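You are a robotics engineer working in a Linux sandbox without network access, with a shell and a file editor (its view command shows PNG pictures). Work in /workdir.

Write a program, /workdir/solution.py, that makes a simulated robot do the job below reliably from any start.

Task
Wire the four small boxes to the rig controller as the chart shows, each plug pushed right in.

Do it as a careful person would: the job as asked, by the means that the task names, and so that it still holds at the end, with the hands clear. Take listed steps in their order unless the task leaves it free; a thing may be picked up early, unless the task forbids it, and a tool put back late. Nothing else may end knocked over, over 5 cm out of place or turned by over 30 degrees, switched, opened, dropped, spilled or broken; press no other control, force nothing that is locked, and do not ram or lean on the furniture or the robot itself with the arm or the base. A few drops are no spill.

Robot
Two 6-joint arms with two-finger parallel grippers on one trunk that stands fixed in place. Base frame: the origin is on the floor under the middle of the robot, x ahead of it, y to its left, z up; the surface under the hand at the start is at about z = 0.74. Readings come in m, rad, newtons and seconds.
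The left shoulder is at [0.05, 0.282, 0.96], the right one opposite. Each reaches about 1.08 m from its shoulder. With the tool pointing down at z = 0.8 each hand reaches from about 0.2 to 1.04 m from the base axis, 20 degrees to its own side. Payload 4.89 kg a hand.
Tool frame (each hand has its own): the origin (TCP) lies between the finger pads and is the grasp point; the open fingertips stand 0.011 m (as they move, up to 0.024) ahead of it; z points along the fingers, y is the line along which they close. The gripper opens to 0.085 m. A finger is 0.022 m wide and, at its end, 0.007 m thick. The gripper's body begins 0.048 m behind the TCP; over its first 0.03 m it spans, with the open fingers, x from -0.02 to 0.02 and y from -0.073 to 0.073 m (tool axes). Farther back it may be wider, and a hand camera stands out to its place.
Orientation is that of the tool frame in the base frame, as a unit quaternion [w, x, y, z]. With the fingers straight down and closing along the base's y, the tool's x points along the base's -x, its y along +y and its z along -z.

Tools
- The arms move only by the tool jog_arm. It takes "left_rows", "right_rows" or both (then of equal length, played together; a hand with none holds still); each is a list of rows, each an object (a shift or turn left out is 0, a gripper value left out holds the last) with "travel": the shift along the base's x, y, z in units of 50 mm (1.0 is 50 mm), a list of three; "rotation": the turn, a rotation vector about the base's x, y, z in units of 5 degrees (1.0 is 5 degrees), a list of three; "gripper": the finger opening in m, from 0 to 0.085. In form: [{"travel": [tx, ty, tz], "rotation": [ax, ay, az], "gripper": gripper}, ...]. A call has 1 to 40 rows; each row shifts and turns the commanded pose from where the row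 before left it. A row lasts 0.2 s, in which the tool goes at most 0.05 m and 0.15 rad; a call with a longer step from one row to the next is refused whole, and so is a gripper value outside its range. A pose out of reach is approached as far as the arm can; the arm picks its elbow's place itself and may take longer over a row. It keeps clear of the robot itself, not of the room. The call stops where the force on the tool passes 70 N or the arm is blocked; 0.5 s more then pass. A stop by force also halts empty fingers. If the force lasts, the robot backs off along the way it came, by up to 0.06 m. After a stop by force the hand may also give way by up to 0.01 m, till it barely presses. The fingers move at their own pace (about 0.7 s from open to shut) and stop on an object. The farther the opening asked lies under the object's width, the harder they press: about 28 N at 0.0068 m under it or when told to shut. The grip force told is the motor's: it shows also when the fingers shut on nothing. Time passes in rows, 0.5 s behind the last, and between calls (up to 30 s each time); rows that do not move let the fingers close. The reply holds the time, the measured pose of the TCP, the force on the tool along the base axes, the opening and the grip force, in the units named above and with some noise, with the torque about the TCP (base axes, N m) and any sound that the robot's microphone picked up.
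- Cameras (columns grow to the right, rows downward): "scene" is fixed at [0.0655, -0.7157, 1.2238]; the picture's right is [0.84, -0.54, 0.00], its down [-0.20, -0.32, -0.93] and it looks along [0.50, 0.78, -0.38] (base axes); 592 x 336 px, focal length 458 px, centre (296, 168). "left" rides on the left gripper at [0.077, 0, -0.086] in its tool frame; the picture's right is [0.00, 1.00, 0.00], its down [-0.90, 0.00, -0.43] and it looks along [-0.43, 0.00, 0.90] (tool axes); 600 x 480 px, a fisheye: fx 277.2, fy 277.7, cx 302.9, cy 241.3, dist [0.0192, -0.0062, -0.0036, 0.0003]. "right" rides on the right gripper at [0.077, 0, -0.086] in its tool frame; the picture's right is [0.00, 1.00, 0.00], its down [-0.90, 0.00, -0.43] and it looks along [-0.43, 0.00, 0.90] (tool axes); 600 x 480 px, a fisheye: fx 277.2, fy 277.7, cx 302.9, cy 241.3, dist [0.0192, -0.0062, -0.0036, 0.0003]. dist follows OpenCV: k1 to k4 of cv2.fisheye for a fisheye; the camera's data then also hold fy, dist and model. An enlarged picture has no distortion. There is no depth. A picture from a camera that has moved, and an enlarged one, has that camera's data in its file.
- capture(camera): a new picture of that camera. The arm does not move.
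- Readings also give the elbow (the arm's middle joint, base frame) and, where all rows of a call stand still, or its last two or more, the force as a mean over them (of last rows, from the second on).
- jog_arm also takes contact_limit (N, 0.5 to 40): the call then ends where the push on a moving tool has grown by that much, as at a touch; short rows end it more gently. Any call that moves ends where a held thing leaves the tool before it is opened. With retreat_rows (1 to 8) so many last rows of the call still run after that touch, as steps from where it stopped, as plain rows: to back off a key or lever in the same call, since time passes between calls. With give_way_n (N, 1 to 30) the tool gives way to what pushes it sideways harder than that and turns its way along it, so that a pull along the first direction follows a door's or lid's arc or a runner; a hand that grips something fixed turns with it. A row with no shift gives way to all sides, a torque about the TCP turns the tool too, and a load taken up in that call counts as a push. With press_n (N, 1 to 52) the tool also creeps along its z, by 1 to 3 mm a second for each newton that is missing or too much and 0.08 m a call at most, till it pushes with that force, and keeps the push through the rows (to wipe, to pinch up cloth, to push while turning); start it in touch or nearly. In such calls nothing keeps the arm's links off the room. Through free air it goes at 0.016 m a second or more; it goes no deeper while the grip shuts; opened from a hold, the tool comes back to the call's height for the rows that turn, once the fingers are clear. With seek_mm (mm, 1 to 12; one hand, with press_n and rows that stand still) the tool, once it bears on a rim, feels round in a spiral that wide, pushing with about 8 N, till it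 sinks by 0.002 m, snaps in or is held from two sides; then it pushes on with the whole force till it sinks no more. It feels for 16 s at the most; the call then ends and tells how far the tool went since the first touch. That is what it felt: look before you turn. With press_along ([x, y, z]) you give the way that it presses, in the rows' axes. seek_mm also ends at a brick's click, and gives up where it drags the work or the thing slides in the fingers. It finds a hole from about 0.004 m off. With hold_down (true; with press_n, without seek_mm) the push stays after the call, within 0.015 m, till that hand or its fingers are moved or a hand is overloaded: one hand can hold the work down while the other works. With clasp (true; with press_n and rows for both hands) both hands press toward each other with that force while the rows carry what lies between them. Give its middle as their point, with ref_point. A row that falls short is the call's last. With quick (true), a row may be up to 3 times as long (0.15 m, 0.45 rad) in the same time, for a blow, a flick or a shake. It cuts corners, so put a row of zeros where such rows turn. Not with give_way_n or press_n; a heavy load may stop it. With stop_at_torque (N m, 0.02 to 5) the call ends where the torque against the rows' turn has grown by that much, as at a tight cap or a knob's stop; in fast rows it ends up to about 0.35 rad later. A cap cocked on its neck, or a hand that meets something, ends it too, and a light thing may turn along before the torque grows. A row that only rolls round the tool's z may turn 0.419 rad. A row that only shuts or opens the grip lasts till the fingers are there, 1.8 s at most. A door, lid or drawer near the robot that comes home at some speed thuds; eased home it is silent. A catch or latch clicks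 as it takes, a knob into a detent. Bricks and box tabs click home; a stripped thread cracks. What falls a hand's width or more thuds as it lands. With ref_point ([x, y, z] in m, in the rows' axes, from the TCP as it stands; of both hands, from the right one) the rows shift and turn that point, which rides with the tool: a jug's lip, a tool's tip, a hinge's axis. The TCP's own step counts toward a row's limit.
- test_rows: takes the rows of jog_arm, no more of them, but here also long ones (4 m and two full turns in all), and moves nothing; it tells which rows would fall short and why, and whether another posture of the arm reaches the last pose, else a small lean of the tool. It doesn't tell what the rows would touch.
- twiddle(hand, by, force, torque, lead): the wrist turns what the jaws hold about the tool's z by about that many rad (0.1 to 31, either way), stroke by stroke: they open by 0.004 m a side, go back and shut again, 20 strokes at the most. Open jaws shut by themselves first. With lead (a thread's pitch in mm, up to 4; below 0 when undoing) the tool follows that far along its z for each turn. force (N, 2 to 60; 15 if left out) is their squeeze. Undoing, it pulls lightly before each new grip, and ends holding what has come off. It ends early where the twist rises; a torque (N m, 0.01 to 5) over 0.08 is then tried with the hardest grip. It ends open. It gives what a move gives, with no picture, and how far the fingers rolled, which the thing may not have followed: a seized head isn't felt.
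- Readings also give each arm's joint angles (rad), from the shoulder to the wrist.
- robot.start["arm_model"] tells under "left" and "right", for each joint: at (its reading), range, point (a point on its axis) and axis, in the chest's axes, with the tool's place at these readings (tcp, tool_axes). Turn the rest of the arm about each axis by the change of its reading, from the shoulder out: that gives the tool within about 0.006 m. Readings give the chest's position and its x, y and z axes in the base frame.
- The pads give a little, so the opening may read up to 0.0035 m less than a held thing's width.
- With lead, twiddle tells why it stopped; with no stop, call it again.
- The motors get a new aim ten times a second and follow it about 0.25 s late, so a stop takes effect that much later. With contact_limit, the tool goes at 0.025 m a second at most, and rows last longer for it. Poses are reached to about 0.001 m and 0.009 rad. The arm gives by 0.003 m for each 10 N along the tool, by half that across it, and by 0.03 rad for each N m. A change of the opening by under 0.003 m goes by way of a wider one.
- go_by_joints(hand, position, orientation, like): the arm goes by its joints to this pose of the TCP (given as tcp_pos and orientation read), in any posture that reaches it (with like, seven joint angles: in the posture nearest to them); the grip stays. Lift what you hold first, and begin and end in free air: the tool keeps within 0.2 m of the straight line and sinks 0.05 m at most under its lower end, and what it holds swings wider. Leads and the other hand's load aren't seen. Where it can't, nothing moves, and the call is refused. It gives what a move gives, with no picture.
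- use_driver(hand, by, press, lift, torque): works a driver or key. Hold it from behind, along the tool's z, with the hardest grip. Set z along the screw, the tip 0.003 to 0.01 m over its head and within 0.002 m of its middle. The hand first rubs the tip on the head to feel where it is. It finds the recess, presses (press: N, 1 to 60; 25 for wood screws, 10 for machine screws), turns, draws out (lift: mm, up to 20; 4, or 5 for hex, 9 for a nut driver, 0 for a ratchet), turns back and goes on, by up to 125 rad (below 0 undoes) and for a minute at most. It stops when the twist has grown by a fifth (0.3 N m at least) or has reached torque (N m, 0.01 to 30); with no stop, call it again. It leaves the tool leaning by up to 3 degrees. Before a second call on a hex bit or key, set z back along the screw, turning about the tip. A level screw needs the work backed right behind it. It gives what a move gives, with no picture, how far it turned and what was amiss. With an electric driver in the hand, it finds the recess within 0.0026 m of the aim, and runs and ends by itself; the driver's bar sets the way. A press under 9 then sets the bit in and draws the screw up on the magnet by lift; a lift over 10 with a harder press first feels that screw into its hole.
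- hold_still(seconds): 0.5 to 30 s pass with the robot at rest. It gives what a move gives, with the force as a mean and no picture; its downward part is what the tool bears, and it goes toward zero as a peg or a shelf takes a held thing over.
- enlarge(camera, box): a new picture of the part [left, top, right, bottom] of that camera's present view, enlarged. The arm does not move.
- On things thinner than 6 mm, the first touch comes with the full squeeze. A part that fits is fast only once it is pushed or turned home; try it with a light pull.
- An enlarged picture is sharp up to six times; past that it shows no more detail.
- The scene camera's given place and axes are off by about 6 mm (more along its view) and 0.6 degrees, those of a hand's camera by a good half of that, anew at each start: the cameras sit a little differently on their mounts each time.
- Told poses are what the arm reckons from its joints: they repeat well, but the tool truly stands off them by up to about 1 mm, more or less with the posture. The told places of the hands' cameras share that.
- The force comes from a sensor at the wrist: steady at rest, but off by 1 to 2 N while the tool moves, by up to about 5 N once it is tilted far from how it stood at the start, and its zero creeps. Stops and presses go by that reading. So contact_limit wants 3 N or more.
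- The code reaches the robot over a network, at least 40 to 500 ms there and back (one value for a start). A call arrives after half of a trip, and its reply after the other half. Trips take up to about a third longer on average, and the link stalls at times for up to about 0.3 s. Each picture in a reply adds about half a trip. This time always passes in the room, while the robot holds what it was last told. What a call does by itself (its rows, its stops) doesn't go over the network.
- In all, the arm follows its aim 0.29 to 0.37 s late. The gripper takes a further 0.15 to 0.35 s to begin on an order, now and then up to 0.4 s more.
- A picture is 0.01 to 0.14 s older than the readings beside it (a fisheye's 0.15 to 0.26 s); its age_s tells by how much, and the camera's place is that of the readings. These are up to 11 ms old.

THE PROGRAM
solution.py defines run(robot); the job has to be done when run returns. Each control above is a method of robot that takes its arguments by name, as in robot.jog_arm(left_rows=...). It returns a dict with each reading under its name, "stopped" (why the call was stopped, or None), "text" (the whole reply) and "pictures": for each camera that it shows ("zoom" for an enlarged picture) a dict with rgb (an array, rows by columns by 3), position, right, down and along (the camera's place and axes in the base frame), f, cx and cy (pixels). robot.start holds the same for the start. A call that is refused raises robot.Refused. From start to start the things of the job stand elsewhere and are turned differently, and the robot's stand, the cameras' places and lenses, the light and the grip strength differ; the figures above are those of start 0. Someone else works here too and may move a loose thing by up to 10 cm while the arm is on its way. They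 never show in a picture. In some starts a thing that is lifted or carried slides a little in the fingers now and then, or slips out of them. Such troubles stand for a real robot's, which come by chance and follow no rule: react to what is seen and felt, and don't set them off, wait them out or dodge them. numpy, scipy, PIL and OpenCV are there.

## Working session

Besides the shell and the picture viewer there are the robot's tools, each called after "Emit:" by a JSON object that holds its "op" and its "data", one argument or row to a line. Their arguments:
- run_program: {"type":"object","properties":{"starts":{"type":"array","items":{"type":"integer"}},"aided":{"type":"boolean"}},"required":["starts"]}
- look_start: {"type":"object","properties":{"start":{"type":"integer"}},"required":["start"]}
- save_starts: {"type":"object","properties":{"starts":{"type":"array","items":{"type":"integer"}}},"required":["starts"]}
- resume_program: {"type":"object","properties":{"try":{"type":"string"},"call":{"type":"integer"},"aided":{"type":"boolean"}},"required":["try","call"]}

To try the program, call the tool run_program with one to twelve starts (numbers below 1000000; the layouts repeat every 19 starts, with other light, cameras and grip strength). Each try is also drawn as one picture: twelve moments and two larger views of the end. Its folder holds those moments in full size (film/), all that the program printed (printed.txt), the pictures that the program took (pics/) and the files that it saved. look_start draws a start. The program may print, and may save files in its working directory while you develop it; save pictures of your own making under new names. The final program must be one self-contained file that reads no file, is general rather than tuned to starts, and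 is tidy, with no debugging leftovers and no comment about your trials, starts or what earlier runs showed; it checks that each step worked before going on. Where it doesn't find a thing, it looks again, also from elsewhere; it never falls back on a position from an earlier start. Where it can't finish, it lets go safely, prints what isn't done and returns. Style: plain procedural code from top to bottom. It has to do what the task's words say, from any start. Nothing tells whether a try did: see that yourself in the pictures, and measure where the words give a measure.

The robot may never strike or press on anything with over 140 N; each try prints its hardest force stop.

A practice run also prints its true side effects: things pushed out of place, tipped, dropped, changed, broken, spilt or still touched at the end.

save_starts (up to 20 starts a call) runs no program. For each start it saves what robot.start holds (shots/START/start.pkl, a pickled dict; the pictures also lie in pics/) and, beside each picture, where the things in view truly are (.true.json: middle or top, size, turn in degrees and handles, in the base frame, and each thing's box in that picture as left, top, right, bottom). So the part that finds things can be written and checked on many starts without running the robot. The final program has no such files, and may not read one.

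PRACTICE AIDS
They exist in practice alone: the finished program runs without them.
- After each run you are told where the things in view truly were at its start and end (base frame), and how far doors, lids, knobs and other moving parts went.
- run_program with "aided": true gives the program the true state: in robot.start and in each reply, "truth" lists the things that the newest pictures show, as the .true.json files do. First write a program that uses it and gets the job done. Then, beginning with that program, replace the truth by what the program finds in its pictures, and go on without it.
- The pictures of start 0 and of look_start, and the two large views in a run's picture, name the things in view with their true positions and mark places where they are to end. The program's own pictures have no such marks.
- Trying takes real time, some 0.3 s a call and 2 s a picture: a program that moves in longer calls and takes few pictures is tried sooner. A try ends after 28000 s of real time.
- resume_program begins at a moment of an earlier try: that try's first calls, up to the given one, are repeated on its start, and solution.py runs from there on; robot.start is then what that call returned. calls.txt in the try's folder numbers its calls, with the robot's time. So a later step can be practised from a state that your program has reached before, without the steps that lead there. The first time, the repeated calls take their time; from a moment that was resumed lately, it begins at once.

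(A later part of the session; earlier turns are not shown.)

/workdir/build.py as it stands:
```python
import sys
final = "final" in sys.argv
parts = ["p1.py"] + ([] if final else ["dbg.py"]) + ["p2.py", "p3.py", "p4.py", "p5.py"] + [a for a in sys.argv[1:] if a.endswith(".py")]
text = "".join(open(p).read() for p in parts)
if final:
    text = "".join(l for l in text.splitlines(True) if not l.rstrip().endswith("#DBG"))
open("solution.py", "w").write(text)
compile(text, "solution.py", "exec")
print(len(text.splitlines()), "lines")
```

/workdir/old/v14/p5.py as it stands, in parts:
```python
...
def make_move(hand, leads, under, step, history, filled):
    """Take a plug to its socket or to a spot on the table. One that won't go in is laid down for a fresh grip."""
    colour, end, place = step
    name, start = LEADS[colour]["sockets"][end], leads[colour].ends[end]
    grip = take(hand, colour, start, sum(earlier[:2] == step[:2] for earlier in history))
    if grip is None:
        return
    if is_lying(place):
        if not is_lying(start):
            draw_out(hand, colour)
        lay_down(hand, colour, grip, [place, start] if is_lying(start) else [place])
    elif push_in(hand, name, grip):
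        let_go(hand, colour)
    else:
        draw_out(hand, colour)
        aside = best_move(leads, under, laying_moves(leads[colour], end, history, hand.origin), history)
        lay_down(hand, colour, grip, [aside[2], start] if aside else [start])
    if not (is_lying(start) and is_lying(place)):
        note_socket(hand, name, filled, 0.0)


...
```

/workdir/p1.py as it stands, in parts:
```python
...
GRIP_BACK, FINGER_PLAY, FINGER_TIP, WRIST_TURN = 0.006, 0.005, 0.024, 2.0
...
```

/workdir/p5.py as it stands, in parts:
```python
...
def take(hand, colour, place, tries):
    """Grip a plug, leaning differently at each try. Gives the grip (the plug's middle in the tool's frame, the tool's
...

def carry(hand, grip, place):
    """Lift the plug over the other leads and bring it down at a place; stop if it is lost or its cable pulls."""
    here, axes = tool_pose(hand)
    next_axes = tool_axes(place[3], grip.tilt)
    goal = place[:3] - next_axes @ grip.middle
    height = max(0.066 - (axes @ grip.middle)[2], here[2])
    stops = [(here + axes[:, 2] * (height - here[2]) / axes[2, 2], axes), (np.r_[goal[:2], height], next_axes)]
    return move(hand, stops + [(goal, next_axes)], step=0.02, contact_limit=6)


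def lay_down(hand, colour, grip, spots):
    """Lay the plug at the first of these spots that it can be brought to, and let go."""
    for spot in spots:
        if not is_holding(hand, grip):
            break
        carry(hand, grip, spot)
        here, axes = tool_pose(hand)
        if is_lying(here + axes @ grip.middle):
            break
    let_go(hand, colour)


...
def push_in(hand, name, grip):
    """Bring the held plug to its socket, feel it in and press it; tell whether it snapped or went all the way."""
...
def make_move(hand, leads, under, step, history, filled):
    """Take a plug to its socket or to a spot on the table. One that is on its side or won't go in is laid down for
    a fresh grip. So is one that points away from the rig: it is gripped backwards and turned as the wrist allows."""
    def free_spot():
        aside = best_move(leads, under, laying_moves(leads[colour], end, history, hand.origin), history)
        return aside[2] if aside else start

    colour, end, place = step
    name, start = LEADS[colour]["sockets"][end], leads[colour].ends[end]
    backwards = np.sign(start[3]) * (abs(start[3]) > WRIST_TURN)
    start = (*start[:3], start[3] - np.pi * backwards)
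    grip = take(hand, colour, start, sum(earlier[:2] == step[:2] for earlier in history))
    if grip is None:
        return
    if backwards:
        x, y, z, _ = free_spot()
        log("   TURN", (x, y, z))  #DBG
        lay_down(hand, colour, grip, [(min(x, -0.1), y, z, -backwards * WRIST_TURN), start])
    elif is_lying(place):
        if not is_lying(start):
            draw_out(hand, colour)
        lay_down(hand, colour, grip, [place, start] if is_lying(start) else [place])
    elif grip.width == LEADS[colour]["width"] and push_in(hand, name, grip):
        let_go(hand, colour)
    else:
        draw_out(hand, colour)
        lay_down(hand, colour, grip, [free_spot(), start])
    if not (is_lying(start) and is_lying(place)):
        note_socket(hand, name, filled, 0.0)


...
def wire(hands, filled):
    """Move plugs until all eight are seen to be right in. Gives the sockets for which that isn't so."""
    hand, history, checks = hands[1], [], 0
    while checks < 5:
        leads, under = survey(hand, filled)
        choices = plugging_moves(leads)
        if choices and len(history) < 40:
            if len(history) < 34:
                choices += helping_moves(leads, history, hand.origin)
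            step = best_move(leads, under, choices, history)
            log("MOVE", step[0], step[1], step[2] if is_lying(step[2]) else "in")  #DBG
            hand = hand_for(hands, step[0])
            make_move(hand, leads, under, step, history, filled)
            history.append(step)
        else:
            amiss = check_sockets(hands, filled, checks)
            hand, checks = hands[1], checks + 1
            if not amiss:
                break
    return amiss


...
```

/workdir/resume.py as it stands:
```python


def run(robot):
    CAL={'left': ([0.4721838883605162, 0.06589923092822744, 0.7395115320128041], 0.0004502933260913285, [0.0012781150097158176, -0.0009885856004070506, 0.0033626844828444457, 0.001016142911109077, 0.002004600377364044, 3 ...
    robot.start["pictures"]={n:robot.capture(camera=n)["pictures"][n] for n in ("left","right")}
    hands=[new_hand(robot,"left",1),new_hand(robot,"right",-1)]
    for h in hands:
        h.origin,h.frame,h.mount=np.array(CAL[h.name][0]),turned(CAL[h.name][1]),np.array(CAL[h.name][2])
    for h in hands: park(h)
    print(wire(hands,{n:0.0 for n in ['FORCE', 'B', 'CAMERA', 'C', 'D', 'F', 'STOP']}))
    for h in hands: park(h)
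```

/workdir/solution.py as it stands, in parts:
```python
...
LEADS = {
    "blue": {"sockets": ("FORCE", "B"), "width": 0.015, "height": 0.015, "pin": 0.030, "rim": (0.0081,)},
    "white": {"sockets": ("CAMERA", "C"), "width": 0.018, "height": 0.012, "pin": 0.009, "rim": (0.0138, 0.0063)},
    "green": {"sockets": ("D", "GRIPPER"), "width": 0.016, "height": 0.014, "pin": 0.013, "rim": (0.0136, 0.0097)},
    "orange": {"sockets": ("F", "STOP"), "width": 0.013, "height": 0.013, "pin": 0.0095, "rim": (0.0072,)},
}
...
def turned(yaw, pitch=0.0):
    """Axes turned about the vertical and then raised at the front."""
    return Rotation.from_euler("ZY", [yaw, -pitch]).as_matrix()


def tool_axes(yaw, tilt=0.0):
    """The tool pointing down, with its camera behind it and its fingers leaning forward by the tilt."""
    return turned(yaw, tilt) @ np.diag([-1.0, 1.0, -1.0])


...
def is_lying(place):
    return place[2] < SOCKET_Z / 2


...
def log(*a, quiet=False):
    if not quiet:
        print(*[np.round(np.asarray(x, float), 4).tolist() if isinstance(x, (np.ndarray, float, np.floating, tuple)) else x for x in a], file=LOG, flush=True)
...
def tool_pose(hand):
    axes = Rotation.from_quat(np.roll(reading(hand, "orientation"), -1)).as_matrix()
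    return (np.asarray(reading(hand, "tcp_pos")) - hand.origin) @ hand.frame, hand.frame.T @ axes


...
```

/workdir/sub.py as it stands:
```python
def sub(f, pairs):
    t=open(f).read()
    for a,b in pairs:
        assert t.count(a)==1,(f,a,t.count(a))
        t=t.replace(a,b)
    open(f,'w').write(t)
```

```bash
cd /workdir && grep -v "jog\|before-open\|after-open\|cross blue\|cross white\|over white\|over blue\|plan" runs/018_start1013/log.txt | sed -e "s/b\['in','in'\]L... w\['in','in'\]L... //" | head -44 | cut -c1-150; grep MOVE runs/018_start1013/log.txt | cut -c6-16 | uniq -c | tr '\n' ' '; python - <<'EOF'
import cv2,numpy as np,glob
F=sorted(glob.glob('/workdir/runs/018_start1013/s*.jpg'))
T=[]
for f in F[2:10]:
    im=cv2.imread(f)[:300,330:700]; cv2.putText(im,f[-7:-4],(3,290),0,0.7,(0,0,255),2); T.append(im)
cv2.imwrite('/workdir/v/m.jpg',np.vstack([np.hstack(T[:4]),np.hstack(T[4:])]))
EOF
```

```text
survey 0 629.7 g['in',(-110,-151,-145)]UNSEEN305 o['in','in']L314
   cross green 92 over orange 26 -1 [0.35, 0.0]
survey 1 636.7 g['in',(-109,-151,-145)]UNSEEN305 o['in','in']L313
   cross green 92 over orange 26 -1 [0.35, 0.0]
survey 2 644.1 g['in',(-108,-149,-145)]L307 o['in','in']L312
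   cross orange 14 over green 74 1 [0.0, 0.35]
MOVE green 1 in
   hover green [-0.1072, -0.1483, 0.007, 0.6109] match 0.4791 clutter True tilt 6.0
      true-hover [-2.4, 1.5, 2.3] -90.0 tilt 87 thick 19
      shut [-0.1136, -0.1533, 0.0288] 0.014 45.2 [-0.2, 0.3, 0.1]
   TURN [-0.056, -0.19, 0.007]
   gap GRIPPER [58.5, 0.0] match 0.0
      true-home [-79.6, -14.1, -31.7] -23.0 tilt 90 thick 16
survey 3 681.8 g['in',(-96,-193,-105)]L297 o['in','in']L313
   cross green 64 over orange 32 -1 [1.0, 0.0]
MOVE green 1 in
   hover green [-0.0962, -0.1926, 0.007, -1.8326] match 0.5131 clutter False tilt 10.0
      true-hover [-0.6, 0.4, 1.3] 82.0 tilt 90 thick 16
      shut [-0.0937, -0.1837, 0.0263] 0.014 44.9 [0.1, 1.1, 1.4]
   gap GRIPPER [58.5, 0.0] match 0.0
      true-home [-55.7, -3.4, -31.7] -113.0 tilt 90 thick 16
survey 4 719.0 g['in',(-76,-183,-40)]L290 o['in','in']L313
   cross green 78 over orange 44 -1 [0.9929, 0.0]
MOVE green 1 in
   hover green [-0.0734, -0.1815, 0.007, -0.6458] match 0.4902 clutter False tilt 14.0
      true-hover [1.3, 1.1, 1.3] -76.0 tilt 90 thick 16
      shut [-0.0817, -0.1756, 0.027] 0.014 45.5 [0.4, 0.5, 0.3]
   gap GRIPPER [58.5, 0.0] match 0.0
      true-home [-39.7, -11.3, -31.7] -73.0 tilt 90 thick 16
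survey 5 753.8 g['in',(-60,-191,-30)]L287 o['in','in']L313
   cross green 72 over orange 46 -1 [1.0, 0.0]
MOVE green 1 in
   hover green [-0.056, -0.1901, 0.007, -0.5411] match 0.4912 clutter False tilt 6.0
      true-hover [-0.1, 0.8, 1.3] -42.0 tilt 90 thick 16
      shut [-0.0631, -0.1869, 0.0259] 0.014 44.6 [0.4, -0.2, 0.2]
   gap GRIPPER [58.5, 0.0] match 0.0
      true-home [-39.6, 8.7, -31.7] -75.0 tilt 90 thick 16
survey 6 787.9 g['in',(-58,-173,-25)]L294 o['in','in']L314
   cross green 73 over orange 46 -1 [0.2553, 0.0]
MOVE green 1 in
   hover green [-0.0565, -0.1712, 0.007, -0.4363] match 0.5273 clutter False tilt 10.0
      true-hover [0.0, 2.1, 1.3] -50.0 tilt 90 thick 16
      shut [-0.0654, -0.1675, 0.0267] 0.014 45.0 [0.6, -0.1, -0.1]
   gap GRIPPER [58.5, 0.0] match 0.0
      6 green 1 in       1 green 0 [-0       1 green 1 in       1 green 0 in       6 green 1 in       1 orange 1 [-       2 green 1 in       1 orange 1 in       6 green 1 in       1 orange 0 [-       2 green 1 in       1 orange 0 in      11 green 1 in 
```

View /workdir/v/m.jpg

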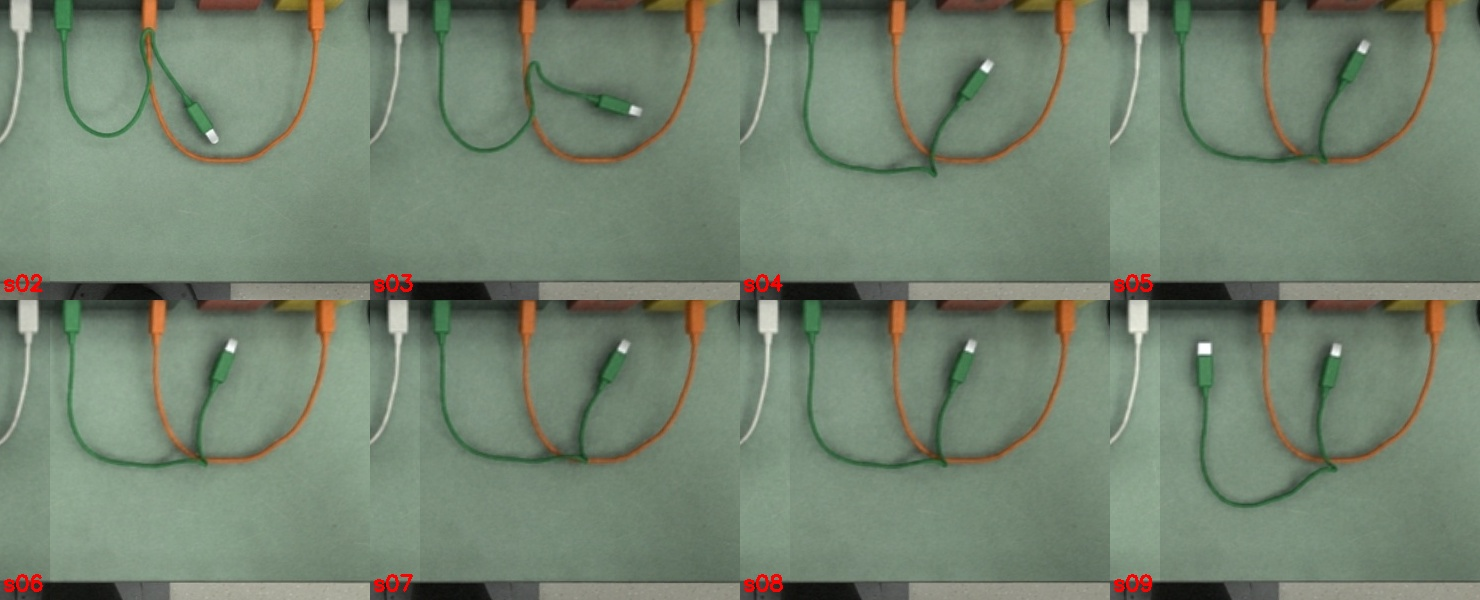

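```bash
cd /workdir && python - <<'EOF'
from sub import sub
sub('p5.py',[
('''def carry(hand, grip, place):
    """Lift the plug over the other leads and bring it down at a place; stop if it is lost or its cable pulls."""
    here, axes = tool_pose(hand)
    next_axes = tool_axes(place[3], grip.tilt)
''','''def carry(hand, grip, place, roll=0.0):
    """Lift the plug over the other leads and bring it down at a place; stop if it is lost or its cable pulls."""
    here, axes = tool_pose(hand)
    next_axes = Rotation.from_rotvec(roll * turned(place[3])[:, 0]).as_matrix() @ tool_axes(place[3], grip.tilt)
'''),
('''def lay_down(hand, colour, grip, spots):''','''def lay_down(hand, colour, grip, spots, roll=0.0):'''),
('''        carry(hand, grip, spot)
''','''        carry(hand, grip, spot, roll)
'''),
('''    """Take a plug to its socket or to a spot on the table. One that is on its side or won't go in is laid down for
    a fresh grip. So is one that points away from the rig: it is gripped backwards and turned as the wrist allows."""
''','''    """Take a plug to its socket or to a spot on the table. One that won't go in is laid down for a fresh grip.
    One that points away from the rig is gripped backwards and turned as far as the wrist allows. One that is on its
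    side is set on an edge, each time the other one, and falls flat when that untwists its cable."""
'''),
('''    grip = take(hand, colour, start, sum(earlier[:2] == step[:2] for earlier in history))
''','''    tries = sum(earlier[:2] == step[:2] for earlier in history)
    grip = take(hand, colour, start, tries)
'''),
('''    elif is_lying(place):
        if not is_lying(start):
''','''    elif is_lying(start) and grip.width != LEADS[colour]["width"]:
        x, y, _, _ = free_spot()
        log("   TIP", (x, y), (-1) ** tries)  #DBG
        lay_down(hand, colour, grip, [(min(x, -0.09), np.clip(y, -0.2, 0.2), 0.016, 0.0)], 0.7 * (-1) ** tries)
    elif is_lying(place):
        if not is_lying(start):
'''),
('''    elif grip.width == LEADS[colour]["width"] and push_in(hand, name, grip):
''','''    elif push_in(hand, name, grip):
'''),
])
EOF
python build.py resume.py; sed -i 's/len(history) < 40/len(history) < 7/; s/while checks < 5/while checks < 1/' solution.py
```

```text
1001 lines
```

Emit:
{"op": "resume_program", "data": {
  "try": "015_start1013",
  "call": 323,
  "aided": true
}}

```text
start 1013: the program ran to its end; ended at 900 s after 166 calls; force stops 0; side effects: none; picture: runs/019_start1013/film.png
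truly, at the start (base frame, m): blue lead middle [0.299, 0.297, 0.743]; blue plug middle [0.396, 0.36, 0.747], turned -78.0 degrees; blue plug middle [0.414, 0.278, 0.747], turned -78.0 degrees; white lead middle [0.325, 0.18, 0.743]; white plug middle [0.43, 0.163, 0.746], turned -123.0 degrees; white plug middle [0.385, 0.092, 0.746], turned -123.0 degrees; green lead middle [0.262, -0.046, 0.743]; green plug middle [0.367, -0.066, 0.747], turned -78.0 degrees; green plug middle [0.35, 0.016, 0.747], turned -78.0 degrees; orange lead middle [0.299, -0.182, 0.743]; orange plug middle [0.4, -0.216, 0.746], turned -85.0 degrees; orange plug middle [0.393, -0.132, 0.746], turned -85.0 degrees; door lever middle [0.922, 0.611, 1.021], turned to -0.0 degrees (shut 0.0, open 40.0); diffuser ring middle [0.398, -0.35, 0.746], turned -90.0 degrees; wiring chart middle [0.767, 0.108, 0.873], turned -93.0 degrees
truly, at the end (base frame, m): blue lead middle [0.37, 0.222, 0.765]; blue plug middle [0.467, 0.32, 0.78], turned -90.0 degrees; blue plug middle [0.467, 0.125, 0.78], turned -90.0 degrees; white lead middle [0.366, 0.164, 0.761]; white plug middle [0.457, 0.243, 0.78], turned -90.0 degrees; white plug middle [0.457, 0.085, 0.78], turned -90.0 degrees; green lead middle [0.375, -0.042, 0.777]; green plug middle [0.459, -0.113, 0.78], turned -90.0 degrees; green plug middle [0.458, 0.045, 0.78], turned -89.0 degrees; orange lead middle [0.365, -0.113, 0.762]; orange plug middle [0.457, -0.19, 0.78], turned -90.0 degrees; orange plug middle [0.457, -0.035, 0.78], turned -90.0 degrees; sensor barrel middle [0.398, -0.43, 0.761], turned -90.0 degrees; red light board middle [0.292, -0.448, 0.76], turned -90.0 degrees; sensor leaflet middle [0.617, -0.55, 0.873], turned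 -90.0 degrees; diffuser ring middle [0.398, -0.35, 0.746], turned -90.0 degrees
truly, parts that move: door lever turns from 0 (shut) to 40 (open) degrees: -0 at the start, -0 to -0 on the way, -0 at the end
[]
```

```bash
cd /workdir && cat > lg.sh <<'EOF'
# lg.sh RUN first_survey : filtered log and montage of the right half
grep -v "before-open\|after-open\|cross blue\|cross white\|over white\|over blue\|plan\|true-home\|gap" runs/$1/log.txt | sed -e "s/b\['in','in'\]L... w\['in','in'\]L... //" | tail -n +${3:-1} | head -44 | cut -c1-170
python - <<EOG
import cv2,numpy as np,glob
F=sorted(glob.glob('/workdir/runs/$1/s*.jpg'))
T=[]
for f in F[$2:$2+8]:
    im=cv2.imread(f)[:300,330:700]; cv2.putText(im,f[-7:-4],(3,290),0,0.7,(0,0,255),2); T.append(im)
T+=[T[0]*0]*(8-len(T))
cv2.imwrite('/workdir/v/m.jpg',np.vstack([np.hstack(T[:4]),np.hstack(T[4:])]))
EOG
EOF
bash lg.sh 019_start1013 2 7
```

```text
MOVE green 1 in
   hover green [-0.1075, -0.1479, 0.007, 0.6109] match 0.4721 clutter True tilt 6.0
      true-hover [-2.4, 1.0, 2.3] -90.0 tilt 87 thick 19
      shut [-0.1141, -0.1519, 0.0294] 0.014 45.0 [-0.6, 0.7, 0.2]
   TURN [-0.056, -0.19, 0.007]
survey 3 681.8 g['in',(-94,-193,-105)]L298 o['in','in']L314
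   cross green 64 over orange 32 -1 [1.0, 0.0]
MOVE green 1 in
   hover green [-0.0921, -0.1926, 0.007, -1.8326] match 0.5124 clutter False tilt 10.0
      true-hover [-0.6, -0.6, 1.3] 71.0 tilt 90 thick 16
      shut [-0.0905, -0.1837, 0.0266] 0.014 45.2 [-0.4, 0.3, 0.4]
   TIP [-0.056, -0.19] -1
survey 4 719.5 g['in',(-122,-199,-95)]UNSEEN305 o['in','in']L313
   cross orange 39 over green 79 1 [0.0, 1.0]
survey 5 726.6 g['in',(-123,-200,-95)]L280 o['in','in']L315
   cross green 76 over orange 43 -1 [0.2765, 0.0]
MOVE orange 0 [-0.076, -0.1055, 0.0065, 0.48]
   hover orange [-0.016, -0.1, 0.04, 0.0] match 0.8262 clutter False tilt 6.0
      true-hover [1.1, 0.2, -0.7] -1.0 tilt 94 thick 17
      shut [-0.0238, -0.0993, 0.0583] 0.0128 45.0 [-0.2, 1.9, 0.0]
      jog 742.8 [-0.0462, -0.0994, 0.0579] F [0.5, 0.1, 0.4] 0.0128 ['heard: pop']
      jog 748.7 [-0.0828, -0.1098, 0.0269] F [0.4, 0.4, 1.2] 0.0128 ['stopped in row 10 (right hand): the force on the tool changed by as much as was asked; the commanded
survey 6 761.0 g['in',(-120,-207,-90)]L272 o[(-78,-107,35),'in']L311
   cross green 78 over orange 27 -1 [0.2874, 0.0]
MOVE green 1 in
   hover green [-0.1186, -0.2057, 0.007, -1.5708] match 0.8066 clutter False tilt 14.0
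      true-hover [0.5, 1.3, 0.3] 0.0 tilt 90 thick 14
      shut [-0.1188, -0.1949, 0.0272] 0.016 45.1 [0.7, 0.3, 0.0]
      true-held [-0.0, -0.4, -0.1] 0.0 tilt 90 thick 15
      jog 791.5 [-0.024, -0.1775, 0.0618] F [-2.4, -0.4, -0.4] 0.016 ['the right tool went since the first touch: [0.0097, 0.0005, 0.0018]', 'heard: snap', 'stopped in ro
      short [-2.777, -0.521, -1.636]
      jog 795.1 [-0.0228, -0.1776, 0.0609] F [-34.1, 0.6, 4.8] 0.016 []
      jog 797.3 [-0.0234, -0.1774, 0.0604] F [-3.2, -0.2, -2.4] 0.016 []
      short [-3.3771, -0.6206, -0.236]
survey 7 809.5 g['in','in']L288 o[(-78,-107,35),'in']L311
   cross green 61 over orange 23 -1 [0.6509, 0.0]
MOVE orange 0 in
   hover orange [-0.0758, -0.1064, 0.0065, 0.6109] match 0.8355 clutter False tilt 10.0
      true-hover [1.9, -0.3, -0.2] -2.0 tilt 90 thick 13
      shut [-0.0833, -0.112, 0.0269] 0.0132 44.9 [0.5, 0.5, 0.3]
      true-held [2.3, -0.0, -0.8] 0.0 tilt 91 thick 15
      jog 837.0 [-0.0246, -0.0994, 0.063] F [-2.2, 0.7, -0.3] 0.0128 ['the right tool went since the first touch: [0.0079, 0.0003, 0.002]', 'heard: snap', 'stopped in row
      short [-0.9509, -0.6214, -2.6692]
      jog 840.8 [-0.0228, -0.0994, 0.0625] F [-35.9, -1.1, 4.8] 0.0128 []
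```

View /workdir/v/m.jpg

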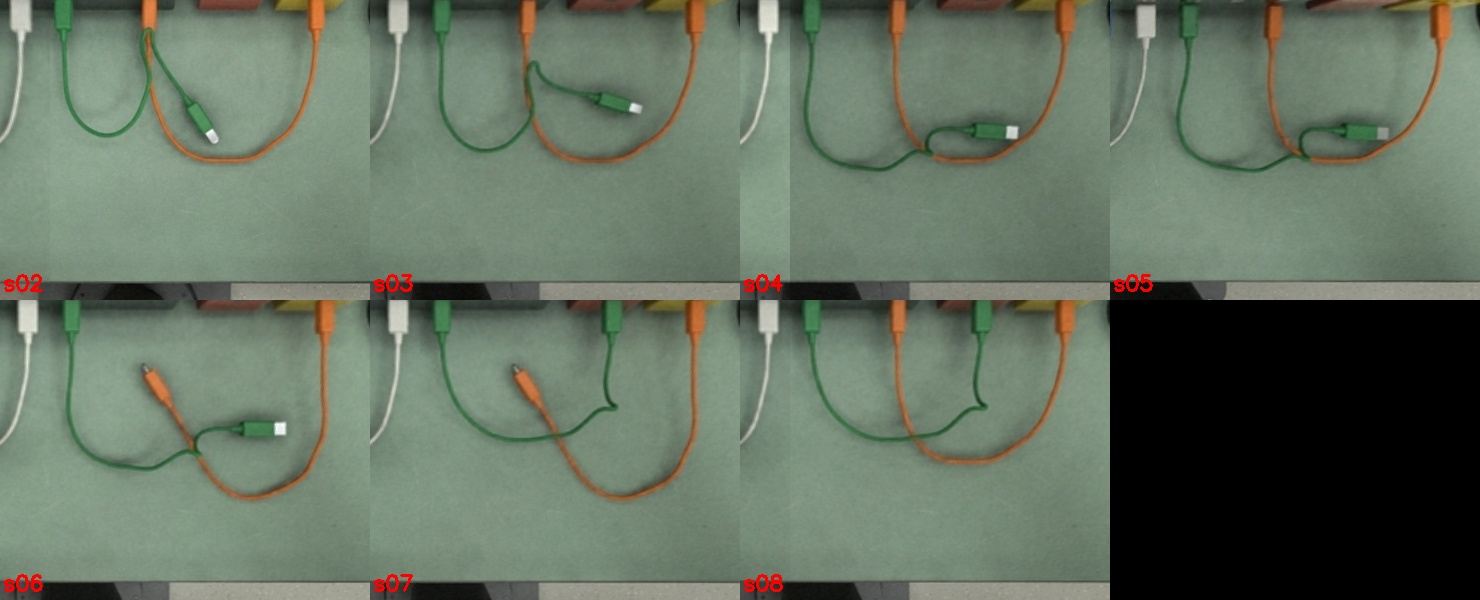

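```bash
cd /workdir && python - <<'EOF'
from sub import sub
sub('p5.py',[('''    side is set on an edge, each time the other one, and falls flat when that untwists its cable."""''','''    side is set on an edge, each time the other one, to fall flat."""''')])
EOF
python build.py
cat summ.py | head -40
```

```text
990 lines
import sys,re
# compact view of a log: summ.py run [from survey] [to survey]
L=re.sub(r"np.float64\((.*?)\)",r"\1",open(sys.argv[1]+"/log.txt").read()).splitlines()
lo=int(sys.argv[2]) if len(sys.argv)>2 else 0; hi=int(sys.argv[3]) if len(sys.argv)>3 else 99
n=-1; out=''
for l in L:
    w=l.split()
    if w[0]=='survey':
        n=int(w[1])
        if lo<=n<=hi: out+='\n'+w[1]+' '+re.sub(r"L3[01]\d",'',' '.join(w[3:])).replace("'",'')
        continue
    if not lo<=n<=hi: continue
    if w[0]=='cross': out+=f" {w[1][0]}>{w[4][0]}{int(w[6]):+d}"
    elif w[0]=='plan': out+=f" c{float(w[3]):.1f}"
    elif w[0]=='MOVE': out+=f" => {w[1][0]}{w[2]}"+('' if w[3]=='in' else '@%d,%d'%(float(w[3][1:-1])*1000,float(w[4][:-1])*1000))
    elif w[0]=='hover':
        m=float(w[w.index('match')+1])
        if m<0.55: out+=f' HOV{m:.2f}'
        if 'True' in w: out+=' high'
    elif w[0]=='shut': out+=' o%.1f'%(float(w[4])*1000)
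    elif w[0]=='true-held':
        v=[float(x) for x in re.findall(r'-?\d+\.?\d*',l)]
        if max(map(abs,v[:3]))>2 or abs(v[3])>1 or v[4]<89: out+=' HELD'+l.split('held')[1]
    elif w[0]=='jog':
        if 'snap' in l: out+=' snap'
        elif 'changed by as much' in l: out+=' touch(z%.0f)'%(float(w[4][:-1])*1000)
        elif l.rstrip().endswith('[]'): pass
        else: out+=' JOG'+l[l.index('F'):][:150].replace('the left tool went since the first touch','went').replace('the right tool went since the first touch','went')
    elif w[0]=='short':
        if float(w[1][1:-1])>0.5: out+=' short'+w[1][1:-1]
    elif w[0]=="gap": out+=" gap"+w[2][1:-1]+("" if float(w[-1])>0.6 else "(m%s)"%w[-1][:4])
    elif w[0] in('match','socket'): out+=' {'+l.strip()+'}'
    elif w[0] not in ('true-hover','true-home','rough','rig','origin','before-open','after-open'): out+=' '+l.strip()
print(out)
```

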